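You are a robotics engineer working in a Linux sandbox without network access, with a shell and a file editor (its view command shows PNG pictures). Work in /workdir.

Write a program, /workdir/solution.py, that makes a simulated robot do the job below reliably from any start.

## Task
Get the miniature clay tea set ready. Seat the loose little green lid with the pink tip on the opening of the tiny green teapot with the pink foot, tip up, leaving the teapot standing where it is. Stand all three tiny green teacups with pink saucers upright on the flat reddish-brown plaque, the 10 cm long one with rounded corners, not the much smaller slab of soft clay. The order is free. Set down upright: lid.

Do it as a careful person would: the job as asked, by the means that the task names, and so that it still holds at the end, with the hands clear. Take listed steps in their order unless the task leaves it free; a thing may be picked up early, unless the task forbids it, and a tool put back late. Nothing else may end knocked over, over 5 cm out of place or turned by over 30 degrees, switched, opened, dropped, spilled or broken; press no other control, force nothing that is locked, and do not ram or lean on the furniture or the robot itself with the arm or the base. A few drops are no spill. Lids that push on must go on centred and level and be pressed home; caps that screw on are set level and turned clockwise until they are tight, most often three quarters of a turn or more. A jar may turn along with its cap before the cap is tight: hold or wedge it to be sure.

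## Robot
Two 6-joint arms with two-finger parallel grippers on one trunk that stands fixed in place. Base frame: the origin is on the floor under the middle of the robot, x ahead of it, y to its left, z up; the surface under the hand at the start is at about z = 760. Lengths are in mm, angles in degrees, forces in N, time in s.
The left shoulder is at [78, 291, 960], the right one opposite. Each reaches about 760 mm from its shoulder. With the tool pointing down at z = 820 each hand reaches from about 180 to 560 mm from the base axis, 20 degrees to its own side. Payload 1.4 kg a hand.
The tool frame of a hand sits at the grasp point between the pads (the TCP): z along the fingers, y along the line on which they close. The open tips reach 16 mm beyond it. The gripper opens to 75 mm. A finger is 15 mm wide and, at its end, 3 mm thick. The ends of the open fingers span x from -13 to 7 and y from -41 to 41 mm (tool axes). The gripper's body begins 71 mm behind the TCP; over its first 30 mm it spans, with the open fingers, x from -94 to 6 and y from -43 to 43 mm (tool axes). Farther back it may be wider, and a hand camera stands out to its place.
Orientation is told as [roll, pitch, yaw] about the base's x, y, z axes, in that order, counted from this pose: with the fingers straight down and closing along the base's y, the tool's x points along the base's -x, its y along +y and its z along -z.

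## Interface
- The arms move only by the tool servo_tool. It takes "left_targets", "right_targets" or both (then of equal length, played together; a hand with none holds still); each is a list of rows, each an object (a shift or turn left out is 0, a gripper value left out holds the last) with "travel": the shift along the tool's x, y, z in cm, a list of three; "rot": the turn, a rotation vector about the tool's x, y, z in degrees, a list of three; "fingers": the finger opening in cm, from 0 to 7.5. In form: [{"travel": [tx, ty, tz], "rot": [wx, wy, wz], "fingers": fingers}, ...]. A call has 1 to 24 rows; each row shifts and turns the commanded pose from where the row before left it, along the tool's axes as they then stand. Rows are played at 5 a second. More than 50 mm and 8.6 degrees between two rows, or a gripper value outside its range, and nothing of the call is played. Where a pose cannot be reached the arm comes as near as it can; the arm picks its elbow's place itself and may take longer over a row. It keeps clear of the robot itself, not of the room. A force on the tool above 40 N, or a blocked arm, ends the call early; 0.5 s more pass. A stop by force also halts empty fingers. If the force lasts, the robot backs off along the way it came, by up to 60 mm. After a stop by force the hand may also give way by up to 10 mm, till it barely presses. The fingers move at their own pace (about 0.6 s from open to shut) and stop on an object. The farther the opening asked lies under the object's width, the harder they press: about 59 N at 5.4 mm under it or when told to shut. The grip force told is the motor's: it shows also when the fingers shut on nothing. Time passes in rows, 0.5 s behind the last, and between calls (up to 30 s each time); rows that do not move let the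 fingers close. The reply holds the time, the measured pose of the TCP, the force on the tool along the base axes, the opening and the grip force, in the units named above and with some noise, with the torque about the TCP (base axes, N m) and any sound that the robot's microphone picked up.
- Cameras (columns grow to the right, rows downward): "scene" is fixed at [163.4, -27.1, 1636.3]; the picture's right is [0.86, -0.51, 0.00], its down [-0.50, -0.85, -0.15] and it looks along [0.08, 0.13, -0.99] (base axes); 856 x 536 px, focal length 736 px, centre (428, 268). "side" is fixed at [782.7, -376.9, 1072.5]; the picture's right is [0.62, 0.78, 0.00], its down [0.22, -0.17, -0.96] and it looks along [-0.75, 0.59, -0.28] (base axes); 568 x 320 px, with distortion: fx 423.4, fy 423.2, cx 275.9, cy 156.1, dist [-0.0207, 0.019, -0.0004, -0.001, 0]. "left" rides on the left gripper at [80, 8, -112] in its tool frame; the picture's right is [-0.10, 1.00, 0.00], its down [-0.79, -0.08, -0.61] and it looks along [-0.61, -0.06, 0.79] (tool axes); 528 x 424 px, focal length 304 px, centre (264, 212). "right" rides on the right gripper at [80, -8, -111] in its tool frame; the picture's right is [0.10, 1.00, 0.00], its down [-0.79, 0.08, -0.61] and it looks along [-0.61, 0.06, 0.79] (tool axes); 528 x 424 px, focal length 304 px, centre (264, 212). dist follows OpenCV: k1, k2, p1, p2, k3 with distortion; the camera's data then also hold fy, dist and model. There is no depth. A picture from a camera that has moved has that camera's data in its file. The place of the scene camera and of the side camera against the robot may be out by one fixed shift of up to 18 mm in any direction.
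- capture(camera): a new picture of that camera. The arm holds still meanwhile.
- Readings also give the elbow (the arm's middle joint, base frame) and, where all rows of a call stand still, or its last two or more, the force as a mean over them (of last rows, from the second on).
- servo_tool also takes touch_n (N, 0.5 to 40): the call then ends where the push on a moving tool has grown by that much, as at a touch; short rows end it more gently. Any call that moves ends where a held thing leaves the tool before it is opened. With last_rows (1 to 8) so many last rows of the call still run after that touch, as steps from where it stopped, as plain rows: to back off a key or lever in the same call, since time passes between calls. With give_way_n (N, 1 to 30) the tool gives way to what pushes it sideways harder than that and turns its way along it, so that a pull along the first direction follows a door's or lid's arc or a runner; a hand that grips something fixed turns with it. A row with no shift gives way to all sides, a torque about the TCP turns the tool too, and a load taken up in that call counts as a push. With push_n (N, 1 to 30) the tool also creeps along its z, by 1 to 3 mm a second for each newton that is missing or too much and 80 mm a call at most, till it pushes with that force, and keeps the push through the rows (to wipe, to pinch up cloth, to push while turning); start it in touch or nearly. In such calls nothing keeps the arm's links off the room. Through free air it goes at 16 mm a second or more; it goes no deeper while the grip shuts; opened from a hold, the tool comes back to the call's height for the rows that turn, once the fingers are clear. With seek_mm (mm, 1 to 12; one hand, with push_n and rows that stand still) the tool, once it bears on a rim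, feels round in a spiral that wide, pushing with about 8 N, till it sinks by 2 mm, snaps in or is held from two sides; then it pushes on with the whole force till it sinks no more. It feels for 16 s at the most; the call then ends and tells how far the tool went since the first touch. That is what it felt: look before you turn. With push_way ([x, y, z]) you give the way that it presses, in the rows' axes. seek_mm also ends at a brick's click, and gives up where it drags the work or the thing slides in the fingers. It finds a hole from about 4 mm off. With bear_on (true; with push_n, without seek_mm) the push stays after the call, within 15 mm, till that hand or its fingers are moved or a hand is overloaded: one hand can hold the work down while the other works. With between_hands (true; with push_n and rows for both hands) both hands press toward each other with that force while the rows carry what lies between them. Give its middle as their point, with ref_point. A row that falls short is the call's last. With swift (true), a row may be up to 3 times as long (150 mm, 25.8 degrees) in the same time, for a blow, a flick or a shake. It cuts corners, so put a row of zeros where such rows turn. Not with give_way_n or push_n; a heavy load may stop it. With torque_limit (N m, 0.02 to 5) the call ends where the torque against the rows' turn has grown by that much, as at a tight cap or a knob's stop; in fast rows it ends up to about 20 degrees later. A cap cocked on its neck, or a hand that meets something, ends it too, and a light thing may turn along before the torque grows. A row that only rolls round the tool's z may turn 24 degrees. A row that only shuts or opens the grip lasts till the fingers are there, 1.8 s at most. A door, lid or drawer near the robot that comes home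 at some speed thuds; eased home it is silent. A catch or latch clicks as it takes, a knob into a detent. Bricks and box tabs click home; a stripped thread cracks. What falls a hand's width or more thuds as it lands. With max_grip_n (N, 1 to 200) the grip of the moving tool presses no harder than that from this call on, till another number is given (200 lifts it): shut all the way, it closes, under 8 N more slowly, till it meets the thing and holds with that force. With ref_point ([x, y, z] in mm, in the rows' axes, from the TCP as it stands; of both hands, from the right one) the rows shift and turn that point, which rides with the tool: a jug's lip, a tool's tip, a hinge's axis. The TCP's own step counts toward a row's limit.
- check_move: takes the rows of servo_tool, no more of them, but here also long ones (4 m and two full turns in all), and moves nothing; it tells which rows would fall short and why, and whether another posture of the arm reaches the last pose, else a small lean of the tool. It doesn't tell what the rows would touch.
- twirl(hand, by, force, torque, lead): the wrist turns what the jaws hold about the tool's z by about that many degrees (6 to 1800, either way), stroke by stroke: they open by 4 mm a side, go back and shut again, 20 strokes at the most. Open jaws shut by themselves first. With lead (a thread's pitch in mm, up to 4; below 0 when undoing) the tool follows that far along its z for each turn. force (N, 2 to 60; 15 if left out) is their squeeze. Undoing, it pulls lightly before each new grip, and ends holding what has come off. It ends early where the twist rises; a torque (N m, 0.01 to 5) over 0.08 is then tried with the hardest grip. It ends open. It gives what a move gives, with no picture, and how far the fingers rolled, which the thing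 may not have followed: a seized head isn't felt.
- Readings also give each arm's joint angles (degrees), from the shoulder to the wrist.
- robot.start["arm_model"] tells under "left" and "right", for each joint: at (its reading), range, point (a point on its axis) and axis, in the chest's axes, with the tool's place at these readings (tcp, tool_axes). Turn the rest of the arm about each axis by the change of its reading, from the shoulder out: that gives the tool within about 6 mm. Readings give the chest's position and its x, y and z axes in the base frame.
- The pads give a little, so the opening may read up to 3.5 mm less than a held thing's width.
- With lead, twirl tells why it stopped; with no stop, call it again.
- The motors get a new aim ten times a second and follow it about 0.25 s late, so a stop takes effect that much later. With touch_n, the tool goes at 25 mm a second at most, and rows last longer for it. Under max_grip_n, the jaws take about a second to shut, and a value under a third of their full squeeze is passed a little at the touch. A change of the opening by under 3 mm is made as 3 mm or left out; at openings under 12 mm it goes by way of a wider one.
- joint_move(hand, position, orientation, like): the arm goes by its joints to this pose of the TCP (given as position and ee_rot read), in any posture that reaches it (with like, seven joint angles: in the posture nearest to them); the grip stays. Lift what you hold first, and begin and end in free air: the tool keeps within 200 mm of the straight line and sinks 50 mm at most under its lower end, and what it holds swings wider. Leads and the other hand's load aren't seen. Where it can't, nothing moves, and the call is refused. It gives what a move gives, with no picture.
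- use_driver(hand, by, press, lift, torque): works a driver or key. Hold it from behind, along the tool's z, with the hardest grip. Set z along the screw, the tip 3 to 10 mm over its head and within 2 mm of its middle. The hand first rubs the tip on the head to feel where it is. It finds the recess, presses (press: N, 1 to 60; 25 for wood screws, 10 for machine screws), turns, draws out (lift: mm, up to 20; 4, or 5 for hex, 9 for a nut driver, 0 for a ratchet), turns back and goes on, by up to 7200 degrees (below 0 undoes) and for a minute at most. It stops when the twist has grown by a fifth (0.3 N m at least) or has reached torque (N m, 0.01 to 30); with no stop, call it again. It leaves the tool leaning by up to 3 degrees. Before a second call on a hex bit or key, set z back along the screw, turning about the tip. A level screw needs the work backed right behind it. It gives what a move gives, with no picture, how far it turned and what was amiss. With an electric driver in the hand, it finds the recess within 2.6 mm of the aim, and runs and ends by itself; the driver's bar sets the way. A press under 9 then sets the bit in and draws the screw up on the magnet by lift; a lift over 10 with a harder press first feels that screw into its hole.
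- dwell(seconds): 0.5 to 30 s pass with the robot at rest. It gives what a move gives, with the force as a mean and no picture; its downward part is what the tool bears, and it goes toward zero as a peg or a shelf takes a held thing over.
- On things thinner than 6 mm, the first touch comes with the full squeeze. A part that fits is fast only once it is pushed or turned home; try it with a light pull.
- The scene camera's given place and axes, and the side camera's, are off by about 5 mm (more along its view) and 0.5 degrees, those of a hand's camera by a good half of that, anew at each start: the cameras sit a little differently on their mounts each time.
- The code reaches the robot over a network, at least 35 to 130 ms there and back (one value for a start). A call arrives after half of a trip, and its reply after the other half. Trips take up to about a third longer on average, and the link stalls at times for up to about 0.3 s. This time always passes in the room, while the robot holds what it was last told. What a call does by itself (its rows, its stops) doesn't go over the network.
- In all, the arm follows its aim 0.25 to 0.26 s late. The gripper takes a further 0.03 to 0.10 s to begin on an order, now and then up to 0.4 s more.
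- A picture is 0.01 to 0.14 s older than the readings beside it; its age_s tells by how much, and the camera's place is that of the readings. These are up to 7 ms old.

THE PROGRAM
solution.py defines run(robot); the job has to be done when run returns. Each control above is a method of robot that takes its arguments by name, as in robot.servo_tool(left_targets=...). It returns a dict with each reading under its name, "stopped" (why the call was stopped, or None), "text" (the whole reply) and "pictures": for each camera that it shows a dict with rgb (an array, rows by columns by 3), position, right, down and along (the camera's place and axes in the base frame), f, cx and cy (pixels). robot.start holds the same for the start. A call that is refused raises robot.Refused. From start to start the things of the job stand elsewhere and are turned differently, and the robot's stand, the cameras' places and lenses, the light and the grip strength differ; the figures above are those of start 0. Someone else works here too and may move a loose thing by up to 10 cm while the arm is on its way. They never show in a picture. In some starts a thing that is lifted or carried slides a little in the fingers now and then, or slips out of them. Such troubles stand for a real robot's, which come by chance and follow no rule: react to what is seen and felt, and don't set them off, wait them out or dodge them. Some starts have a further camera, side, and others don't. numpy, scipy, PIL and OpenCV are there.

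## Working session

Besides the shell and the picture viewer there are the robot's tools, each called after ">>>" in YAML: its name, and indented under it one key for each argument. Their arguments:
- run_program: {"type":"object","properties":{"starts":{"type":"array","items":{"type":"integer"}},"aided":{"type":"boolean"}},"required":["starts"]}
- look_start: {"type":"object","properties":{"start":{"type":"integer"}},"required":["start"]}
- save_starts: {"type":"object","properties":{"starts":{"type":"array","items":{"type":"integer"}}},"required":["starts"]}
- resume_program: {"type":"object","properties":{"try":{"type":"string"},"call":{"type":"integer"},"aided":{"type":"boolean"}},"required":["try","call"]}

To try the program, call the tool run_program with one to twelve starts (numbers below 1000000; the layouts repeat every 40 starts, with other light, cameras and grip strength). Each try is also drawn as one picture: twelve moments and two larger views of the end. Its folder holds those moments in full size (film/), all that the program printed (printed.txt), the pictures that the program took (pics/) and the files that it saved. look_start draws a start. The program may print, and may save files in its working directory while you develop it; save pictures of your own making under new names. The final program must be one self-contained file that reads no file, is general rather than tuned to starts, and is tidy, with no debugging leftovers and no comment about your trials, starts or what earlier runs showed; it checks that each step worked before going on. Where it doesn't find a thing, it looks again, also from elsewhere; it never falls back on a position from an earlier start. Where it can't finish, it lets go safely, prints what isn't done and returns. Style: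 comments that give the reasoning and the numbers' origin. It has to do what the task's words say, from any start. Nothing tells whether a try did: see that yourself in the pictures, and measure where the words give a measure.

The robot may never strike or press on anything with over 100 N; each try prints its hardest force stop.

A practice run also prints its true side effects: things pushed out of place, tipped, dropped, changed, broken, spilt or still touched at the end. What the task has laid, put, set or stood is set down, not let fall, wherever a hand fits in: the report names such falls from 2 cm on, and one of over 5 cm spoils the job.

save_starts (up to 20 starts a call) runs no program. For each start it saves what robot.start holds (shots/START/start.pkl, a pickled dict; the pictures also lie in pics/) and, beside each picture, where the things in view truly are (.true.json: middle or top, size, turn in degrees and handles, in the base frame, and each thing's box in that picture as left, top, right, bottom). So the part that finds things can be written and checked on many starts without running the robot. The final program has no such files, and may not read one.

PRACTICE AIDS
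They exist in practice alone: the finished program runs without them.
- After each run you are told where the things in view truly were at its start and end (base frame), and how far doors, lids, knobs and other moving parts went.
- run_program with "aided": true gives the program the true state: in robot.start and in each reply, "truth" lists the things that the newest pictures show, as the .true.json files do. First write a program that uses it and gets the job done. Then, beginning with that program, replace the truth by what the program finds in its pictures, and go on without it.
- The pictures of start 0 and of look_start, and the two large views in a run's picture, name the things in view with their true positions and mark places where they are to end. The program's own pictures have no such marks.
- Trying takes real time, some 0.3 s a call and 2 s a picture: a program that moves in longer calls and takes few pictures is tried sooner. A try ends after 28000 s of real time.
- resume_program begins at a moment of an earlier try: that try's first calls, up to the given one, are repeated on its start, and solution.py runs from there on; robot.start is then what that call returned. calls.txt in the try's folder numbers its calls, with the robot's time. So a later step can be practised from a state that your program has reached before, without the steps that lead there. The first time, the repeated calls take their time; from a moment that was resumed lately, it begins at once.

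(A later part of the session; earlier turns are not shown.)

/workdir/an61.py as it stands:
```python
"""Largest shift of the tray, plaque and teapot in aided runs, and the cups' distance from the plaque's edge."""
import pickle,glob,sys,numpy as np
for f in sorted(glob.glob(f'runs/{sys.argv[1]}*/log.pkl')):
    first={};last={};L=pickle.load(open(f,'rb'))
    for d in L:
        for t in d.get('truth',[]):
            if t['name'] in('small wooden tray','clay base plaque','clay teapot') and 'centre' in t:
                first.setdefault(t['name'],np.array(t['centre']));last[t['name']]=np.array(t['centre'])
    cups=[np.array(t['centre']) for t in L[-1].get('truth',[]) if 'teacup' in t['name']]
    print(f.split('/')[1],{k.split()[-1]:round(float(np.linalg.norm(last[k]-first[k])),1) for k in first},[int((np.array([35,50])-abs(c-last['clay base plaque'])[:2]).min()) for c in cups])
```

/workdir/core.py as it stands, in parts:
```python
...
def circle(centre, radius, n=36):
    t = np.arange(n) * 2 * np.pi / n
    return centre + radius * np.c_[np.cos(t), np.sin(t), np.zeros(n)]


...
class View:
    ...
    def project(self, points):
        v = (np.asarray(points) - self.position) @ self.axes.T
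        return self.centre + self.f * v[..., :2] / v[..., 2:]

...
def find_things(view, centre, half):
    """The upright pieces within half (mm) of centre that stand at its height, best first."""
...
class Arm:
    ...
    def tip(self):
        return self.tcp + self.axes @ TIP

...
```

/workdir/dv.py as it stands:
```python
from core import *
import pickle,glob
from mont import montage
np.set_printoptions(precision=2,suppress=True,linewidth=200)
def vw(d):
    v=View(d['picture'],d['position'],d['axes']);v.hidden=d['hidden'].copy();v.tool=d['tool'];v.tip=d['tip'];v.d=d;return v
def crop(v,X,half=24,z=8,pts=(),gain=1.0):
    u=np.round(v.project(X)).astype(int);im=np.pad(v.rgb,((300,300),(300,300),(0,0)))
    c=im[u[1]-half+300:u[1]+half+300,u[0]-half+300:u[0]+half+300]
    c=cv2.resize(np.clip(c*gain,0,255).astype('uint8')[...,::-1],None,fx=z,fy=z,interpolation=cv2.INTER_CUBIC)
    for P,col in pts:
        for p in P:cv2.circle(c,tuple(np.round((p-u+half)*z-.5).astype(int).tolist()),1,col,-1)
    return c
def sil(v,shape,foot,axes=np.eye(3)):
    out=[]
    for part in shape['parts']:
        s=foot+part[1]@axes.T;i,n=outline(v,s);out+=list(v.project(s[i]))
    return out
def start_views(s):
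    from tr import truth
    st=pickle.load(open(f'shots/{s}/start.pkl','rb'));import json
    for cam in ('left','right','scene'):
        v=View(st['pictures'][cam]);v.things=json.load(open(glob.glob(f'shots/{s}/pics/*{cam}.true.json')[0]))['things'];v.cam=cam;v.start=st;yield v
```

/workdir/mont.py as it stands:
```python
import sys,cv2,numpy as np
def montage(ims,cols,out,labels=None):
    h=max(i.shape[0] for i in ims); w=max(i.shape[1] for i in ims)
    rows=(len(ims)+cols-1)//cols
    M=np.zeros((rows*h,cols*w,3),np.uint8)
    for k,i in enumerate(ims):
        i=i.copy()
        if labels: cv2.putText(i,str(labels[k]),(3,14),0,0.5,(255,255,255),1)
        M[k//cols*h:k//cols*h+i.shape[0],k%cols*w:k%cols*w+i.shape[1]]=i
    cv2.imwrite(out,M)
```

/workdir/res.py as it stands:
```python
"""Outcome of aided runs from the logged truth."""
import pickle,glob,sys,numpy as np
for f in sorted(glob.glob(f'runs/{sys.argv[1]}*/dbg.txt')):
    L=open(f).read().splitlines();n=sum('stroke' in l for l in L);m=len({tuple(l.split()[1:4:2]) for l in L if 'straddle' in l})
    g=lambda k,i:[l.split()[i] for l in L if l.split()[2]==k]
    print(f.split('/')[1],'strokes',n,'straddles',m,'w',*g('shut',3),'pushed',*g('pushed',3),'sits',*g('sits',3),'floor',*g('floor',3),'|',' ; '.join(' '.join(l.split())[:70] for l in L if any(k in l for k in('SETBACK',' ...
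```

>>> run_program:
  starts: [85,175,176,177,178,179,180,181,182,183,184,186]
  aided: true

```text
start 85: the program ran to its end; ended at 292 s after 213 calls; force stops 0; side effects: none; picture: runs/041_start85/film.png
truly, at the start (base frame, mm): clay teapot lid middle [292.0, 144.0, 766.0], turned -147.0 degrees; clay teapot middle [461.0, 197.0, 771.0], turned 175.0 degrees; clay teacup with pressed-on saucer middle [451.0, -130.0, 770.0], turned -77.0 degrees; clay base plaque top [330.0, 50.0, 766.0], turned -90.0 degrees; clay teacup with pressed-on saucer middle [465.0, -86.0, 769.0], turned -128.0 degrees; clay teacup with pressed-on saucer middle [442.0, -44.0, 769.0], turned -7.0 degrees; clay base plaque middle [330.0, 50.0, 763.0], turned -90.0 degrees; orange clay figurine middle [462.0, 67.0, 779.0], turned -90.0 degrees; clay ox middle [489.0, 73.0, 787.0], turned -90.0 degrees; clay watermelon half middle [533.0, 74.0, 800.0], turned -90.0 degrees; clay watermelon half middle [530.0, 64.0, 800.0], turned -90.0 degrees; clay watermelon middle [534.0, 52.0, 804.0], turned -90.0 degrees; clay strawberry middle [548.0, 71.0, 801.0], turned -90.0 degrees; clay fruit cart middle [546.0, 61.0, 780.0], turned -90.0 degrees; clay orange middle [559.0, 72.0, 803.0], turned -90.0 degrees; blue clay figurine middle [585.0, 234.0, 782.0], turned -90.0 degrees
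truly, at the end (base frame, mm): clay teapot lid middle [463.0, 196.0, 786.0], turned -95.0 degrees; clay teapot middle [461.0, 197.0, 771.0], turned 175.0 degrees; clay teacup with pressed-on saucer middle [333.0, 75.0, 772.0], turned -92.0 degrees; clay base plaque top [330.0, 50.0, 766.0], turned -90.0 degrees; clay teacup with pressed-on saucer middle [326.0, 24.0, 771.0], turned -136.0 degrees; clay teacup with pressed-on saucer middle [349.0, 48.0, 771.0], turned 27.0 degrees; clay lemon middle [459.0, -326.0, 773.0], turned -90.0 degrees; clay flatbread middle [459.0, -290.0, 769.0], turned -90.0 degrees; clay plate middle [457.0, -252.0, 769.0], turned -90.0 degrees; clay cooking pot middle [499.0, -336.0, 774.0], turned -90.0 degrees; clay water pitcher middle [503.0, -302.0, 776.0], turned -90.0 degrees; clay plate middle [457.0, -218.0, 769.0], turned -90.0 degrees; banding wheel plate middle [290.0, -580.0, 814.0], turned to -0.0 degrees (shut 0.0, open 360.0); clay griddle middle [497.0, -260.0, 770.0], turned -110.0 degrees; display board middle [515.0, -290.0, 764.0], turned -90.0 degrees; clay cooking stove middle [493.0, -212.0, 774.0], turned -82.0 degrees
truly, parts that move: banding wheel plate turns from 0 (shut) to 360 (open) degrees: -0 at the start, -0 to -0 on the way, -0 at the end; clay house door turns from 0 (shut) to 100 (open) degrees: 38 at the start, 38 to 38 on the way, 38 at the end
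Done: the lid is seated and the cups are on the plaque.
51 pictures; the cup is no longer there

start 175: the program ran to its end; ended at 284 s after 200 calls; force stops 0; side effects: none; picture: runs/041_start175/film.png
truly, at the start (base frame, mm): clay teapot lid middle [355.0, 184.0, 766.0], turned 118.0 degrees; clay teapot middle [435.0, 170.0, 771.0], turned 80.0 degrees; clay teacup with pressed-on saucer middle [444.0, 29.0, 766.0], turned 180.0 degrees; clay base plaque top [330.0, 100.0, 766.0], turned -90.0 degrees; clay teacup with pressed-on saucer middle [465.0, -36.0, 769.0], turned -128.0 degrees; clay teacup with pressed-on saucer middle [441.0, -77.0, 769.0], turned 180.0 degrees; clay base plaque middle [330.0, 100.0, 763.0], turned -90.0 degrees; orange clay figurine middle [462.0, 117.0, 779.0], turned -90.0 degrees; small wooden tray middle [465.0, -35.0, 764.0], turned -90.0 degrees; clay plate middle [457.0, -168.0, 769.0], turned -90.0 degrees; clay ox middle [489.0, 124.0, 787.0], turned -90.0 degrees; clay plate middle [457.0, -202.0, 769.0], turned -90.0 degrees; clay cooking stove middle [493.0, -162.0, 774.0], turned -82.0 degrees; clay watermelon half middle [533.0, 124.0, 800.0], turned -90.0 degrees; clay watermelon middle [534.0, 103.0, 804.0], turned -90.0 degrees; clay flatbread middle [459.0, -240.0, 769.0], turned -90.0 degrees
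truly, at the end (base frame, mm): clay teapot lid middle [435.0, 168.0, 786.0], turned 102.0 degrees; clay teapot middle [436.0, 171.0, 771.0], turned 80.0 degrees; clay teacup with pressed-on saucer middle [319.0, 131.0, 772.0], turned -121.0 degrees; clay base plaque top [330.0, 100.0, 766.0], turned -90.0 degrees; clay teacup with pressed-on saucer middle [324.0, 70.0, 771.0], turned -83.0 degrees; clay teacup with pressed-on saucer middle [343.0, 102.0, 771.0], turned -179.0 degrees; banding wheel plate middle [290.0, -530.0, 814.0], turned to -0.0 degrees (shut 0.0, open 360.0); clay plum middle [459.0, -310.0, 773.0], turned -40.0 degrees; clay lemon middle [459.0, -276.0, 773.0], turned -90.0 degrees; clay pail middle [501.0, -322.0, 777.0], turned -90.0 degrees; banding wheel middle [290.0, -530.0, 778.0], turned -90.0 degrees; clay flatbread middle [459.0, -240.0, 769.0], turned -90.0 degrees; clay cooking pot middle [499.0, -286.0, 774.0], turned -90.0 degrees; clay water pitcher middle [503.0, -252.0, 776.0], turned -90.0 degrees; clay plate middle [457.0, -202.0, 769.0], turned -90.0 degrees; clay charpai cot middle [557.0, -306.0, 778.0], turned -98.0 degrees
truly, parts that move: banding wheel plate turns from 0 (shut) to 360 (open) degrees: -0 at the start, -0 to -0 on the way, -0 at the end; clay house door turns from 0 (shut) to 100 (open) degrees: 38 at the start, 38 to 38 on the way, 38 at the end
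Done: the lid is seated and the cups are on the plaque.
48 pictures;

start 176: the program ran to its end; ended at 275 s after 204 calls; force stops 0; side effects: none; picture: runs/041_start176/film.png
truly, at the start (base frame, mm): clay teapot lid middle [338.0, 139.0, 766.0], turned 33.0 degrees; clay teapot middle [523.0, 219.0, 771.0], turned 67.0 degrees; clay teacup with pressed-on saucer middle [512.0, -118.0, 770.0], turned -70.0 degrees; clay base plaque top [380.0, 50.0, 766.0], turned -90.0 degrees; clay teacup with pressed-on saucer middle [515.0, -86.0, 769.0], turned -128.0 degrees; clay teacup with pressed-on saucer middle [494.0, -46.0, 769.0], turned -20.0 degrees; clay base plaque middle [380.0, 50.0, 763.0], turned -90.0 degrees; small wooden tray middle [515.0, -85.0, 764.0], turned -90.0 degrees; clay plate middle [507.0, -218.0, 769.0], turned -90.0 degrees; orange clay figurine middle [512.0, 67.0, 779.0], turned -90.0 degrees; clay plate middle [507.0, -252.0, 769.0], turned -90.0 degrees; clay cooking stove middle [543.0, -212.0, 774.0], turned -82.0 degrees; clay ox middle [539.0, 73.0, 787.0], turned -90.0 degrees; clay flatbread middle [509.0, -290.0, 769.0], turned -90.0 degrees; clay griddle middle [547.0, -260.0, 770.0], turned -110.0 degrees; clay watermelon half middle [583.0, 74.0, 800.0], turned -90.0 degrees
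truly, at the end (base frame, mm): clay teapot lid middle [522.0, 217.0, 786.0], turned 86.0 degrees; clay teapot middle [523.0, 220.0, 771.0], turned 66.0 degrees; clay teacup with pressed-on saucer middle [381.0, 80.0, 772.0], turned 37.0 degrees; clay base plaque top [380.0, 50.0, 766.0], turned -90.0 degrees; clay teacup with pressed-on saucer middle [376.0, 24.0, 771.0], turned -110.0 degrees; clay teacup with pressed-on saucer middle [400.0, 60.0, 771.0], turned 18.0 degrees; clay lemon middle [509.0, -326.0, 773.0], turned -90.0 degrees; banding wheel plate middle [340.0, -580.0, 814.0], turned to -0.0 degrees (shut 0.0, open 360.0); clay flatbread middle [509.0, -290.0, 769.0], turned -90.0 degrees; clay plate middle [507.0, -252.0, 769.0], turned -90.0 degrees; clay cooking pot middle [549.0, -336.0, 774.0], turned -90.0 degrees; clay pail middle [551.0, -372.0, 777.0], turned -90.0 degrees; banding wheel middle [340.0, -580.0, 778.0], turned -90.0 degrees; clay water pitcher middle [553.0, -302.0, 776.0], turned -90.0 degrees; clay plate middle [507.0, -218.0, 769.0], turned -90.0 degrees; clay griddle middle [547.0, -260.0, 770.0], turned -110.0 degrees
truly, parts that move: banding wheel plate turns from 0 (shut) to 360 (open) degrees: -0 at the start, -0 to -0 on the way, -0 at the end; clay house door turns from 0 (shut) to 100 (open) degrees: 38 at the start, 38 to 38 on the way, 38 at the end
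Done: the lid is seated and the cups are on the plaque.
48 pictures; the cup is no longer there

start 177: the program ran to its end; ended at 261 s after 192 calls; force stops 0; side effects: none; picture: runs/041_start177/film.png
truly, at the start (base frame, mm): clay teapot lid middle [360.0, 259.0, 766.0], turned 84.0 degrees; clay teapot middle [482.0, 164.0, 771.0], turned -42.0 degrees; clay teacup with pressed-on saucer middle [462.0, -118.0, 770.0], turned -70.0 degrees; clay base plaque top [330.0, 50.0, 766.0], turned -90.0 degrees; clay teacup with pressed-on saucer middle [465.0, -86.0, 769.0], turned -128.0 degrees; clay teacup with pressed-on saucer middle [462.0, -54.0, 769.0], turned -78.0 degrees; small wooden tray middle [465.0, -85.0, 764.0], turned -90.0 degrees; clay base plaque middle [330.0, 50.0, 763.0], turned -90.0 degrees; clay plate middle [457.0, -218.0, 769.0], turned -90.0 degrees; clay cooking stove middle [493.0, -212.0, 774.0], turned -82.0 degrees; orange clay figurine middle [462.0, 67.0, 779.0], turned -90.0 degrees; clay plate middle [457.0, -252.0, 769.0], turned -90.0 degrees; clay ox middle [489.0, 74.0, 787.0], turned -90.0 degrees; clay watermelon middle [534.0, 53.0, 804.0], turned -90.0 degrees; clay griddle middle [497.0, -260.0, 770.0], turned -110.0 degrees; clay flatbread middle [459.0, -290.0, 769.0], turned -90.0 degrees
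truly, at the end (base frame, mm): clay teapot lid middle [480.0, 166.0, 786.0], turned 98.0 degrees; clay teapot middle [482.0, 164.0, 771.0], turned -42.0 degrees; clay teacup with pressed-on saucer middle [317.0, 75.0, 772.0], turned 12.0 degrees; clay base plaque top [330.0, 50.0, 766.0], turned -90.0 degrees; clay teacup with pressed-on saucer middle [319.0, 20.0, 771.0], turned -135.0 degrees; clay teacup with pressed-on saucer middle [340.0, 48.0, 771.0], turned -137.0 degrees; clay plum middle [459.0, -360.0, 773.0], turned -40.0 degrees; clay flatbread middle [459.0, -290.0, 769.0], turned -90.0 degrees; clay cooking pot middle [499.0, -336.0, 774.0], turned -90.0 degrees; clay plate middle [457.0, -252.0, 769.0], turned -90.0 degrees; clay pail middle [501.0, -372.0, 777.0], turned -90.0 degrees; clay water pitcher middle [503.0, -302.0, 776.0], turned -90.0 degrees; banding wheel plate middle [290.0, -580.0, 814.0], turned to -0.0 degrees (shut 0.0, open 360.0); clay plate middle [457.0, -218.0, 769.0], turned -90.0 degrees; clay griddle middle [497.0, -260.0, 770.0], turned -110.0 degrees; display board middle [515.0, -290.0, 764.0], turned -90.0 degrees
truly, parts that move: banding wheel plate turns from 0 (shut) to 360 (open) degrees: -0 at the start, -0 to -0 on the way, -0 at the end; clay house door turns from 0 (shut) to 100 (open) degrees: 38 at the start, 38 to 38 on the way, 38 at the end
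Done: the lid is seated and the cups are on the plaque.
44 pictures;

start 178: the program ran to its end; ended at 252 s after 190 calls; force stops 0; side effects: none; picture: runs/041_start178/film.png
truly, at the start (base frame, mm): clay teapot lid middle [370.0, 210.0, 766.0], turned 33.0 degrees; clay teapot middle [481.0, 157.0, 771.0], turned 10.0 degrees; clay teacup with pressed-on saucer middle [448.0, -125.0, 770.0], turned 91.0 degrees; clay base plaque top [330.0, 50.0, 766.0], turned -90.0 degrees; clay teacup with pressed-on saucer middle [465.0, -86.0, 769.0], turned -128.0 degrees; clay teacup with pressed-on saucer middle [449.0, -44.0, 769.0], turned -157.0 degrees; clay base plaque middle [330.0, 50.0, 763.0], turned -90.0 degrees; orange clay figurine middle [462.0, 67.0, 779.0], turned -90.0 degrees; clay ox middle [489.0, 73.0, 787.0], turned -90.0 degrees; clay watermelon half middle [533.0, 74.0, 800.0], turned -90.0 degrees; clay watermelon half middle [530.0, 64.0, 800.0], turned -90.0 degrees; clay watermelon middle [534.0, 52.0, 804.0], turned -90.0 degrees; clay strawberry middle [548.0, 71.0, 801.0], turned -90.0 degrees; clay fruit cart middle [546.0, 61.0, 780.0], turned -90.0 degrees; clay orange middle [559.0, 72.0, 803.0], turned -90.0 degrees; clay apple middle [555.0, 63.0, 802.0], turned -90.0 degrees
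truly, at the end (base frame, mm): clay teapot lid middle [480.0, 157.0, 786.0], turned 47.0 degrees; clay teapot middle [482.0, 157.0, 771.0], turned 10.0 degrees; clay teacup with pressed-on saucer middle [322.0, 24.0, 772.0], turned 63.0 degrees; clay base plaque top [330.0, 50.0, 766.0], turned -90.0 degrees; clay teacup with pressed-on saucer middle [342.0, 49.0, 771.0], turned -135.0 degrees; clay teacup with pressed-on saucer middle [324.0, 76.0, 771.0], turned -150.0 degrees; clay plum middle [459.0, -360.0, 773.0], turned -40.0 degrees; clay lemon middle [459.0, -326.0, 773.0], turned -90.0 degrees; clay flatbread middle [459.0, -290.0, 769.0], turned -90.0 degrees; clay plate middle [457.0, -252.0, 769.0], turned -90.0 degrees; clay cooking pot middle [499.0, -336.0, 774.0], turned -90.0 degrees; clay pail middle [501.0, -372.0, 777.0], turned -90.0 degrees; clay water pitcher middle [503.0, -302.0, 776.0], turned -90.0 degrees; banding wheel plate middle [290.0, -580.0, 814.0], turned to -0.0 degrees (shut 0.0, open 360.0); clay plate middle [457.0, -218.0, 769.0], turned -90.0 degrees; clay griddle middle [497.0, -260.0, 770.0], turned -110.0 degrees
truly, parts that move: banding wheel plate turns from 0 (shut) to 360 (open) degrees: -0 at the start, -0 to -0 on the way, -0 at the end; clay house door turns from 0 (shut) to 100 (open) degrees: 38 at the start, 38 to 38 on the way, 38 at the end
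Done: the lid is seated and the cups are on the plaque.
45 pictures;

start 179: the program ran to its end; ended at 347 s after 231 calls; force stops 0; side effects: none; picture: runs/041_start179/film.png
truly, at the start (base frame, mm): clay teapot lid middle [225.0, 222.0, 766.0], turned 145.0 degrees; clay teapot middle [384.0, 306.0, 771.0], turned -138.0 degrees; clay teacup with pressed-on saucer middle [430.0, -79.0, 770.0], turned -154.0 degrees; clay base plaque top [280.0, 100.0, 766.0], turned -90.0 degrees; clay teacup with pressed-on saucer middle [415.0, -36.0, 769.0], turned -128.0 degrees; clay teacup with pressed-on saucer middle [391.0, 9.0, 769.0], turned 154.0 degrees; small wooden tray middle [415.0, -35.0, 764.0], turned -90.0 degrees; clay plate middle [407.0, -168.0, 769.0], turned -90.0 degrees; clay cooking stove middle [443.0, -162.0, 774.0], turned -82.0 degrees; clay plate middle [407.0, -202.0, 769.0], turned -90.0 degrees; clay base plaque middle [280.0, 100.0, 763.0], turned -90.0 degrees; clay griddle middle [447.0, -210.0, 770.0], turned -110.0 degrees; orange clay figurine middle [412.0, 117.0, 779.0], turned -90.0 degrees; clay flatbread middle [409.0, -240.0, 769.0], turned -90.0 degrees; clay ox middle [440.0, 123.0, 787.0], turned -90.0 degrees; clay water well middle [507.0, -167.0, 793.0], turned -80.0 degrees
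truly, at the end (base frame, mm): clay teapot lid middle [386.0, 308.0, 786.0], turned -141.0 degrees; clay teapot middle [384.0, 307.0, 771.0], turned -139.0 degrees; clay teacup with pressed-on saucer middle [269.0, 127.0, 772.0], turned -115.0 degrees; clay base plaque top [280.0, 100.0, 766.0], turned -90.0 degrees; clay teacup with pressed-on saucer middle [290.0, 103.0, 771.0], turned -77.0 degrees; clay teacup with pressed-on saucer middle [276.0, 72.0, 771.0], turned 136.0 degrees; clay plum middle [409.0, -310.0, 773.0], turned -40.0 degrees; clay lemon middle [409.0, -276.0, 773.0], turned -90.0 degrees; clay pail middle [451.0, -322.0, 777.0], turned -90.0 degrees; clay cooking pot middle [449.0, -286.0, 774.0], turned -90.0 degrees; clay flatbread middle [409.0, -240.0, 769.0], turned -90.0 degrees; banding wheel plate middle [240.0, -530.0, 814.0], turned to -0.0 degrees (shut 0.0, open 360.0); clay water pitcher middle [453.0, -252.0, 776.0], turned -90.0 degrees; clay charpai cot middle [507.0, -306.0, 778.0], turned -98.0 degrees; clay plate middle [407.0, -202.0, 769.0], turned -90.0 degrees; display board middle [465.0, -240.0, 764.0], turned -90.0 degrees
truly, parts that move: banding wheel plate turns from 0 (shut) to 360 (open) degrees: -0 at the start, -0 to -0 on the way, -0 at the end; clay house door turns from 0 (shut) to 100 (open) degrees: 38 at the start, 38 to 38 on the way, 38 at the end
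Done: the lid is seated and the cups are on the plaque.
53 pictures;

start 180: the program ran to its end; ended at 254 s after 194 calls; force stops 0; side effects: none; picture: runs/041_start180/film.png
truly, at the start (base frame, mm): clay teapot lid middle [364.0, 189.0, 766.0], turned 106.0 degrees; clay teapot middle [438.0, 307.0, 771.0], turned 39.0 degrees; clay teacup with pressed-on saucer middle [487.0, -73.0, 770.0], turned -68.0 degrees; clay base plaque top [330.0, 100.0, 766.0], turned -90.0 degrees; clay teacup with pressed-on saucer middle [465.0, -36.0, 769.0], turned -128.0 degrees; clay teacup with pressed-on saucer middle [462.0, -4.0, 769.0], turned -78.0 degrees; clay base plaque middle [330.0, 100.0, 763.0], turned -90.0 degrees; orange clay figurine middle [462.0, 117.0, 779.0], turned -90.0 degrees; clay ox middle [490.0, 123.0, 787.0], turned -90.0 degrees; clay watermelon half middle [533.0, 124.0, 800.0], turned -90.0 degrees; clay watermelon half middle [530.0, 114.0, 800.0], turned -90.0 degrees; clay watermelon middle [534.0, 102.0, 804.0], turned -90.0 degrees; clay strawberry middle [548.0, 121.0, 801.0], turned -90.0 degrees; clay fruit cart middle [546.0, 111.0, 780.0], turned -90.0 degrees; clay orange middle [559.0, 122.0, 803.0], turned -90.0 degrees; clay balloon seller figurine middle [594.0, 112.0, 807.0], turned -90.0 degrees
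truly, at the end (base frame, mm): clay teapot lid middle [436.0, 306.0, 786.0], turned 158.0 degrees; clay teapot middle [438.0, 307.0, 771.0], turned 39.0 degrees; clay teacup with pressed-on saucer middle [343.0, 100.0, 772.0], turned 47.0 degrees; clay base plaque top [330.0, 100.0, 766.0], turned -90.0 degrees; clay teacup with pressed-on saucer middle [326.0, 73.0, 771.0], turned -113.0 degrees; clay teacup with pressed-on saucer middle [328.0, 129.0, 771.0], turned -99.0 degrees; banding wheel plate middle [290.0, -530.0, 814.0], turned to -0.0 degrees (shut 0.0, open 360.0); clay lemon middle [459.0, -276.0, 773.0], turned -90.0 degrees; clay pail middle [501.0, -322.0, 777.0], turned -90.0 degrees; clay flatbread middle [459.0, -240.0, 769.0], turned -90.0 degrees; banding wheel middle [290.0, -530.0, 778.0], turned -90.0 degrees; clay cooking pot middle [499.0, -286.0, 774.0], turned -90.0 degrees; clay water pitcher middle [503.0, -252.0, 776.0], turned -90.0 degrees; clay plate middle [457.0, -202.0, 769.0], turned -90.0 degrees; clay charpai cot middle [557.0, -306.0, 778.0], turned -98.0 degrees; display board middle [515.0, -240.0, 764.0], turned -90.0 degrees
truly, parts that move: banding wheel plate turns from 0 (shut) to 360 (open) degrees: -0 at the start, -0 to -0 on the way, -0 at the end; clay house door turns from 0 (shut) to 100 (open) degrees: 38 at the start, 38 to 38 on the way, 38 at the end
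Done: the lid is seated and the cups are on the plaque.
45 pictures;

start 181: the program ran to its end; ended at 244 s after 186 calls; force stops 0; side effects: none; picture: runs/041_start181/film.png
truly, at the start (base frame, mm): clay teapot lid middle [351.0, 154.0, 766.0], turned -54.0 degrees; clay teapot middle [421.0, 143.0, 771.0], turned -179.0 degrees; clay teacup with pressed-on saucer middle [464.0, -129.0, 770.0], turned -140.0 degrees; clay base plaque top [330.0, 50.0, 766.0], turned -90.0 degrees; clay teacup with pressed-on saucer middle [465.0, -86.0, 769.0], turned -128.0 degrees; clay teacup with pressed-on saucer middle [481.0, -46.0, 769.0], turned -12.0 degrees; clay base plaque middle [330.0, 50.0, 763.0], turned -90.0 degrees; orange clay figurine middle [462.0, 67.0, 779.0], turned -90.0 degrees; clay ox middle [489.0, 73.0, 787.0], turned -90.0 degrees; clay watermelon half middle [533.0, 74.0, 800.0], turned -90.0 degrees; clay watermelon half middle [530.0, 64.0, 800.0], turned -90.0 degrees; clay watermelon middle [534.0, 52.0, 804.0], turned -90.0 degrees; clay strawberry middle [548.0, 71.0, 801.0], turned -90.0 degrees; clay fruit cart middle [546.0, 61.0, 780.0], turned -90.0 degrees; clay orange middle [559.0, 72.0, 803.0], turned -90.0 degrees; clay apple middle [555.0, 63.0, 802.0], turned -90.0 degrees
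truly, at the end (base frame, mm): clay teapot lid middle [423.0, 143.0, 786.0], turned -45.0 degrees; clay teapot middle [421.0, 143.0, 771.0], turned -179.0 degrees; clay teacup with pressed-on saucer middle [344.0, 47.0, 772.0], turned -133.0 degrees; clay base plaque top [330.0, 50.0, 766.0], turned -90.0 degrees; clay teacup with pressed-on saucer middle [328.0, 74.0, 771.0], turned -115.0 degrees; clay teacup with pressed-on saucer middle [323.0, 28.0, 771.0], turned 60.0 degrees; clay lemon middle [459.0, -326.0, 773.0], turned -90.0 degrees; clay flatbread middle [459.0, -290.0, 769.0], turned -90.0 degrees; clay plate middle [457.0, -252.0, 769.0], turned -90.0 degrees; clay cooking pot middle [499.0, -336.0, 774.0], turned -90.0 degrees; clay water pitcher middle [503.0, -302.0, 776.0], turned -90.0 degrees; banding wheel plate middle [290.0, -580.0, 814.0], turned to -0.0 degrees (shut 0.0, open 360.0); clay plate middle [457.0, -218.0, 769.0], turned -90.0 degrees; clay griddle middle [497.0, -260.0, 770.0], turned -110.0 degrees; display board middle [515.0, -290.0, 764.0], turned -90.0 degrees; clay cooking stove middle [493.0, -212.0, 774.0], turned -82.0 degrees
truly, parts that move: banding wheel plate turns from 0 (shut) to 360 (open) degrees: -0 at the start, -0 to -0 on the way, -0 at the end
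Done: the lid is seated and the cups are on the plaque.
43 pictures;

start 182: the program ran to its end; ended at 312 s after 216 calls; force stops 0; side effects: none; picture: runs/041_start182/film.png
truly, at the start (base frame, mm): clay teapot lid middle [351.0, 366.0, 766.0], turned -127.0 degrees; clay teapot middle [506.0, 304.0, 771.0], turned -52.0 degrees; clay teacup with pressed-on saucer middle [462.0, -76.0, 770.0], turned 60.0 degrees; clay base plaque top [330.0, 100.0, 766.0], turned -90.0 degrees; clay teacup with pressed-on saucer middle [465.0, -36.0, 769.0], turned -128.0 degrees; clay teacup with pressed-on saucer middle [456.0, -1.0, 769.0], turned 115.0 degrees; clay base plaque middle [330.0, 100.0, 763.0], turned -90.0 degrees; orange clay figurine middle [462.0, 117.0, 779.0], turned -90.0 degrees; small wooden tray middle [465.0, -35.0, 764.0], turned -90.0 degrees; clay ox middle [490.0, 123.0, 787.0], turned -90.0 degrees; clay plate middle [457.0, -168.0, 769.0], turned -90.0 degrees; clay watermelon half middle [533.0, 124.0, 800.0], turned -90.0 degrees; clay watermelon half middle [530.0, 114.0, 800.0], turned -90.0 degrees; clay plate middle [457.0, -202.0, 769.0], turned -90.0 degrees; clay watermelon middle [534.0, 102.0, 804.0], turned -90.0 degrees; clay cooking stove middle [493.0, -162.0, 774.0], turned -82.0 degrees
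truly, at the end (base frame, mm): clay teapot lid middle [505.0, 305.0, 786.0], turned -165.0 degrees; clay teapot middle [507.0, 304.0, 771.0], turned -52.0 degrees; clay teacup with pressed-on saucer middle [340.0, 99.0, 772.0], turned 53.0 degrees; clay base plaque top [330.0, 100.0, 766.0], turned -90.0 degrees; clay teacup with pressed-on saucer middle [320.0, 70.0, 771.0], turned -155.0 degrees; clay teacup with pressed-on saucer middle [327.0, 132.0, 771.0], turned 72.0 degrees; banding wheel plate middle [290.0, -530.0, 814.0], turned to -0.0 degrees (shut 0.0, open 360.0); clay lemon middle [459.0, -276.0, 773.0], turned -90.0 degrees; clay pail middle [501.0, -322.0, 777.0], turned -90.0 degrees; clay flatbread middle [459.0, -240.0, 769.0], turned -90.0 degrees; clay cooking pot middle [499.0, -286.0, 774.0], turned -90.0 degrees; banding wheel middle [290.0, -530.0, 778.0], turned -90.0 degrees; clay water pitcher middle [503.0, -252.0, 776.0], turned -90.0 degrees; clay plate middle [457.0, -202.0, 769.0], turned -90.0 degrees; clay charpai cot middle [557.0, -306.0, 778.0], turned -98.0 degrees; display board middle [515.0, -240.0, 764.0], turned -90.0 degrees
truly, parts that move: banding wheel plate turns from 0 (shut) to 360 (open) degrees: -0 at the start, -0 to -0 on the way, -0 at the end; clay house door turns from 0 (shut) to 100 (open) degrees: 38 at the start, 38 to 38 on the way, 38 at the end
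Done: the lid is seated and the cups are on the plaque.
52 pictures;

start 183: the program ran to its end; ended at 286 s after 208 calls; force stops 0; side effects: none; picture: runs/041_start183/film.png
truly, at the start (base frame, mm): clay teapot lid middle [367.0, 152.0, 766.0], turned 93.0 degrees; clay teapot middle [503.0, 110.0, 771.0], turned 39.0 degrees; clay teacup with pressed-on saucer middle [524.0, -175.0, 770.0], turned -141.0 degrees; clay base plaque top [380.0, 0.0, 766.0], turned -90.0 degrees; clay teacup with pressed-on saucer middle [515.0, -136.0, 769.0], turned -128.0 degrees; clay teacup with pressed-on saucer middle [518.0, -95.0, 769.0], turned 65.0 degrees; clay base plaque middle [380.0, 0.0, 763.0], turned -90.0 degrees; clay plate middle [507.0, -268.0, 769.0], turned -90.0 degrees; orange clay figurine middle [512.0, 17.0, 779.0], turned -90.0 degrees; small wooden tray middle [515.0, -135.0, 764.0], turned -90.0 degrees; clay plate middle [507.0, -302.0, 769.0], turned -90.0 degrees; clay cooking stove middle [543.0, -262.0, 774.0], turned -82.0 degrees; clay ox middle [539.0, 23.0, 787.0], turned -90.0 degrees; clay flatbread middle [509.0, -340.0, 769.0], turned -90.0 degrees; clay griddle middle [547.0, -310.0, 770.0], turned -110.0 degrees; clay lemon middle [509.0, -376.0, 773.0], turned -90.0 degrees
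truly, at the end (base frame, mm): clay teapot lid middle [501.0, 108.0, 786.0], turned 25.0 degrees; clay teapot middle [503.0, 110.0, 771.0], turned 39.0 degrees; clay teacup with pressed-on saucer middle [367.0, 27.0, 772.0], turned -150.0 degrees; clay base plaque top [380.0, 0.0, 766.0], turned -90.0 degrees; clay teacup with pressed-on saucer middle [369.0, -29.0, 771.0], turned -118.0 degrees; clay teacup with pressed-on saucer middle [389.0, 0.0, 771.0], turned 59.0 degrees; clay flatbread middle [509.0, -340.0, 769.0], turned -90.0 degrees; clay plate middle [507.0, -302.0, 769.0], turned -90.0 degrees; clay plate middle [507.0, -268.0, 769.0], turned -90.0 degrees; clay cooking pot middle [549.0, -386.0, 774.0], turned -90.0 degrees; clay water pitcher middle [553.0, -352.0, 776.0], turned -90.0 degrees; clay griddle middle [547.0, -310.0, 770.0], turned -110.0 degrees; clay pail middle [551.0, -422.0, 777.0], turned -90.0 degrees; clay cooking stove middle [543.0, -262.0, 774.0], turned -82.0 degrees; display board middle [565.0, -340.0, 764.0], turned -90.0 degrees; banding wheel plate middle [340.0, -630.0, 814.0], turned to -0.0 degrees (shut 0.0, open 360.0)
truly, parts that move: banding wheel plate turns from 0 (shut) to 360 (open) degrees: -0 at the start, -0 to -0 on the way, -0 at the end; clay house door turns from 0 (shut) to 100 (open) degrees: 38 at the start, 38 to 38 on the way, 38 at the end
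Done: the lid is seated and the cups are on the plaque.
48 pictures;

start 184: the program ran to its end; ended at 261 s after 193 calls; force stops 0; side effects: none; picture: runs/041_start184/film.png
truly, at the start (base frame, mm): clay teapot lid middle [350.0, 67.0, 766.0], turned 38.0 degrees; clay teapot middle [437.0, 243.0, 771.0], turned -36.0 degrees; clay teacup with pressed-on saucer middle [412.0, -118.0, 770.0], turned -70.0 degrees; clay base plaque top [280.0, 50.0, 766.0], turned -90.0 degrees; clay teacup with pressed-on saucer middle [415.0, -86.0, 769.0], turned -128.0 degrees; clay teacup with pressed-on saucer middle [396.0, -42.0, 769.0], turned -129.0 degrees; orange clay figurine middle [412.0, 67.0, 779.0], turned -90.0 degrees; clay ox middle [439.0, 73.0, 787.0], turned -90.0 degrees; clay watermelon half middle [483.0, 74.0, 800.0], turned -90.0 degrees; clay watermelon half middle [480.0, 64.0, 800.0], turned -90.0 degrees; clay watermelon middle [484.0, 52.0, 804.0], turned -90.0 degrees; clay strawberry middle [498.0, 71.0, 801.0], turned -90.0 degrees; clay orange middle [509.0, 72.0, 803.0], turned -90.0 degrees; clay fruit cart middle [496.0, 61.0, 780.0], turned -90.0 degrees; clay apple middle [505.0, 63.0, 802.0], turned -90.0 degrees; clay base plaque middle [280.0, 50.0, 763.0], turned -90.0 degrees
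truly, at the end (base frame, mm): clay teapot lid middle [435.0, 243.0, 786.0], turned 66.0 degrees; clay teapot middle [437.0, 243.0, 771.0], turned -35.0 degrees; clay teacup with pressed-on saucer middle [270.0, 18.0, 772.0], turned -100.0 degrees; clay base plaque top [280.0, 50.0, 766.0], turned -90.0 degrees; clay teacup with pressed-on saucer middle [289.0, 47.0, 771.0], turned -104.0 degrees; clay teacup with pressed-on saucer middle [271.0, 74.0, 771.0], turned -145.0 degrees; clay plum middle [409.0, -360.0, 773.0], turned -40.0 degrees; clay lemon middle [409.0, -326.0, 773.0], turned -90.0 degrees; clay flatbread middle [409.0, -290.0, 769.0], turned -90.0 degrees; clay pail middle [451.0, -372.0, 777.0], turned -90.0 degrees; clay cooking pot middle [449.0, -336.0, 774.0], turned -90.0 degrees; clay water pitcher middle [453.0, -302.0, 776.0], turned -90.0 degrees; clay plate middle [407.0, -252.0, 769.0], turned -90.0 degrees; clay griddle middle [447.0, -260.0, 770.0], turned -110.0 degrees; display board middle [465.0, -290.0, 764.0], turned -90.0 degrees; clay plate middle [407.0, -218.0, 769.0], turned -90.0 degrees
truly, parts that move: clay house door turns from 0 (shut) to 100 (open) degrees: 38 at the start, 38 to 38 on the way, 38 at the end
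Done: the lid is seated and the cups are on the plaque.
45 pictures;

start 186: the program ran to its end; ended at 279 s after 204 calls; force stops 0; side effects: none; picture: runs/041_start186/film.png
truly, at the start (base frame, mm): clay teapot lid middle [372.0, 136.0, 766.0], turned 115.0 degrees; clay teapot middle [554.0, 208.0, 771.0], turned -12.0 degrees; clay teacup with pressed-on saucer middle [492.0, -174.0, 770.0], turned 139.0 degrees; clay base plaque top [380.0, 0.0, 766.0], turned -90.0 degrees; clay teacup with pressed-on saucer middle [515.0, -136.0, 769.0], turned -128.0 degrees; clay teacup with pressed-on saucer middle [535.0, -96.0, 769.0], turned 92.0 degrees; clay base plaque middle [380.0, 0.0, 763.0], turned -90.0 degrees; small wooden tray middle [515.0, -135.0, 764.0], turned -90.0 degrees; clay plate middle [507.0, -268.0, 769.0], turned -90.0 degrees; clay plate middle [507.0, -302.0, 769.0], turned -90.0 degrees; orange clay figurine middle [512.0, 17.0, 779.0], turned -90.0 degrees; clay cooking stove middle [543.0, -262.0, 774.0], turned -82.0 degrees; clay ox middle [539.0, 23.0, 787.0], turned -90.0 degrees; clay flatbread middle [509.0, -340.0, 769.0], turned -90.0 degrees; clay griddle middle [547.0, -310.0, 770.0], turned -110.0 degrees; clay watermelon half middle [583.0, 24.0, 800.0], turned -90.0 degrees
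truly, at the end (base frame, mm): clay teapot lid middle [551.0, 209.0, 786.0], turned 63.0 degrees; clay teapot middle [554.0, 208.0, 771.0], turned -12.0 degrees; clay teacup with pressed-on saucer middle [377.0, 25.0, 772.0], turned -122.0 degrees; clay base plaque top [380.0, 0.0, 766.0], turned -90.0 degrees; clay teacup with pressed-on saucer middle [374.0, -28.0, 771.0], turned -137.0 degrees; clay teacup with pressed-on saucer middle [394.0, 2.0, 771.0], turned 78.0 degrees; clay lemon middle [509.0, -376.0, 773.0], turned -90.0 degrees; clay flatbread middle [509.0, -340.0, 769.0], turned -90.0 degrees; clay plum middle [509.0, -410.0, 773.0], turned -40.0 degrees; clay plate middle [507.0, -302.0, 769.0], turned -90.0 degrees; clay plate middle [507.0, -268.0, 769.0], turned -90.0 degrees; clay cooking pot middle [549.0, -386.0, 774.0], turned -90.0 degrees; clay water pitcher middle [553.0, -352.0, 776.0], turned -90.0 degrees; clay griddle middle [547.0, -310.0, 770.0], turned -110.0 degrees; clay pail middle [551.0, -422.0, 777.0], turned -90.0 degrees; clay cooking stove middle [543.0, -262.0, 774.0], turned -82.0 degrees
truly, parts that move: clay house door turns from 0 (shut) to 100 (open) degrees: 38 at the start, 38 to 38 on the way, 38 at the end
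Done: the lid is seated and the cups are on the plaque.
47 pictures;
```

```bash
cd /workdir; python res.py 041 | cut -c1-220; python an61.py 041; for s in 85 176; do grep -v "slide\| lag " runs/041_start$s/dbg.txt | grep -B7 -A3 SETBACK | cut -c1-110; done; grep -v "slide\| lag \|press" runs/041_start179/dbg.txt | grep -E "stroke|plan|lip" | cut -c1-110
```

```text
041_start175 strokes 3 straddles 9 w 11.20 8.80 9.80 15.00 pushed -2.32 sits 1.08 0.99 floor 3.26 3.46 2.11 | 
041_start176 strokes 2 straddles 6 w 10.70 9.10 9.90 9.30 pushed -2.01 sits 0.37 0.32 floor 1.59 1.88 1.15 | 36 197 SETBACK the cup is no longer there
041_start177 strokes 2 straddles 8 w 10.70 9.50 9.70 9.90 pushed -2.53 sits 0.21 0.12 floor 0.92 1.84 2.02 | 
041_start178 strokes 2 straddles 7 w 11.10 10.00 9.40 9.40 pushed -2.40 sits 0.60 0.59 floor 1.32 1.00 1.61 | 
041_start179 strokes 8 straddles 15 w 10.70 9.40 9.20 10.00 pushed -2.42 sits 0.97 0.90 floor 0.92 1.72 -0.24 | 
041_start180 strokes 2 straddles 7 w 10.80 9.00 9.40 9.90 pushed -2.55 sits 0.51 0.65 floor 1.16 1.81 1.36 | 
041_start181 strokes 2 straddles 5 w 10.60 9.40 9.20 9.70 pushed -2.23 sits 0.39 0.34 floor 3.72 2.89 2.19 | 
041_start182 strokes 3 straddles 15 w 11.20 9.40 10.40 9.40 pushed -2.33 sits 1.16 1.15 floor 2.51 2.96 3.61 | 
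041_start183 strokes 5 straddles 8 w 11.00 9.20 9.70 10.10 pushed -2.37 sits 0.93 0.96 floor -0.76 -1.09 -0.54 | 
041_start184 strokes 3 straddles 6 w 10.70 9.60 8.90 9.20 pushed -2.66 sits 1.22 1.25 floor 0.25 0.00 0.95 | 
041_start186 strokes 3 straddles 9 w 10.50 9.40 9.80 10.10 pushed -2.98 sits 0.47 0.46 floor 2.00 3.01 2.23 | 
041_start85 strokes 3 straddles 9 w 10.70 9.80 9.60 9.80 pushed -2.41 sits 1.25 1.28 floor 8.82 8.42 6.64 | 26 116 SETBACK the cup is no longer there
041_start175 {'teapot': 1.4, 'tray': 7.6, 'plaque': 0.0} [19, 20, 22]
041_start176 {'teapot': 1.0, 'plaque': 0.0, 'tray': 1.0} [20, 24, 15]
041_start177 {'teapot': 0.0, 'plaque': 0.0, 'tray': 0.0} [22, 20, 25]
041_start178 {'teapot': 1.0, 'plaque': 0.0, 'tray': 1.0} [24, 23, 24]
041_start179 {'teapot': 1.0, 'tray': 5.1, 'plaque': 0.0} [23, 25, 22]
041_start180 {'teapot': 0.0, 'tray': 1.0, 'plaque': 0.0} [22, 23, 21]
041_start181 {'teapot': 0.0, 'tray': 3.2, 'plaque': 0.0} [21, 26, 28]
041_start182 {'teapot': 1.0, 'tray': 3.6, 'plaque': 0.0} [25, 20, 18]
041_start183 {'teapot': 0.0, 'plaque': 0.0, 'tray': 0.0} [22, 21, 26]
041_start184 {'teapot': 0.0, 'tray': 1.0, 'plaque': 0.0} [18, 26, 26]
041_start186 {'teapot': 0.0, 'plaque': 0.0, 'tray': 0.0} [25, 22, 21]
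041_start85 {'teapot': 0.0, 'tray': 5.8, 'plaque': 0.0} [25, 24, 16]
 19    93 press 1 6.14 9.30
 20    93 stroke 2 [0.1 0. ] [ 0.59 -0.31 -2.41] [461.91 192.78 761.21]
 20    93 pushed -2.41 [0.34 0.03 3.44]
 22   101 sits 1.25
 23   104 placed 0
 25   113 plan right 0.78 8 45.00 30.00
 25   113 cup [479.5  -70.94 760.  ] 230.00 [ 1.   -0.08 -0.  ] -34.47
 26   116 SETBACK the cup is no longer there
 26   120 strays [[464.0, 198.0], [470.0, -57.0]]
 27   124 placed 0
 28   127 plan right 1.16 8 45.00 37.50
 33   174 spot [-10.52 -12.08 -30.98]
 33   179 aside [ 0.46 -0.76  4.69]
 33   182 press 3 6.18 12.31
 33   183 touch 1.71
 34   190 placed 2
 35   193 plan right 5.16 16 45.00 45.00
 35   193 cup [497.06 -45.38 760.  ] 90.00 [-1.    0.06  0.  ] -17.09
 36   197 SETBACK the cup is no longer there
 36   202 strays [[374.0, 81.0], [371.0, 28.0], [495.0, -111.0]]
 37   206 placed 2
 39   211 plan right 1.40 12 0.00 37.50
  8    35 plan left 1.45 4 -90.00 -7.50
 17    76 lip 0.16
 17    76 stroke 0 [0.35 2.68] [1.33 2.56 0.  ] [387.02 309.5  759.22]
 18    82 stroke 1 [0. 0.] [0.23 1.09 0.25] [387.38 309.15 759.22]
 19    87 stroke 2 [0. 0.] [-0.96 -0.29 -0.05] [387.17 309.14 759.22]
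 20    92 stroke 3 [0. 0.] [ 0.49  0.73 -0.01] [387.37 309.24 759.22]
 21    97 stroke 4 [ 0.  -0.1] [-0.23 -0.02 -0.2 ] [387.03 309.67 759.22]
 22   102 stroke 5 [ 0.4 -0.2] [-0.31  0.53  0.01] [387.17 308.98 759.22]
 23   107 stroke 6 [ 0.4 -0.2] [ 1.43 -0.23 -0.22] [387.04 309.66 759.22]
 24   113 stroke 7 [ 0.3 -0.3] [ 0.1  -0.48 -2.42] [387.44 309.06 759.22]
 28   126 plan left 0.65 4 -30.00 -67.50
 34   175 plan left 2.86 8 -90.00 -52.50
 44   278 plan right 3.67 12 52.50 90.00
```

```bash
cd /workdir; cat > an62.py <<'E'
from dv import *
ims=[];lab=[]
for r,i,foot in (('041_start85',25,[479.5,-70.94,764]),('041_start176',35,[497.06,-45.38,764]),('039_start164',38,None)):
    L=pickle.load(open(f'runs/{r}/log.pkl','rb'));d=L[i];v=vw(d)
    c=np.array(foot) if foot else np.r_[v.tip[:2],764]
    print(r,d['tag'],v.tip,[(t.kind,round(t.score,2),(t.foot-c)) for t in find_things(v,c,60)])
    ims.append(crop(v,c,60,3,pts=[(v.project(circle(c,25)),(0,255,0))],gain=1.2));lab.append(r)
montage(ims,3,'v/a.png',lab)
E
python an62.py
```

```text
041_start85 close_look [483.43 -71.11 821.04] [('cup', np.float64(1.19), array([ 2., 37.,  0.])), ('cup', np.float64(1.18), array([-30.,  51.,   0.])), ('cup', np.float64(1.17), array([-26., -37.,   0.]))]
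041_start176 close_look [498.69 -45.07 819.84] []
039_start164 close_look [ 507.34 -114.1   802.37] [('cup', np.float64(1.13), array([10., 30.,  0.]))]
```

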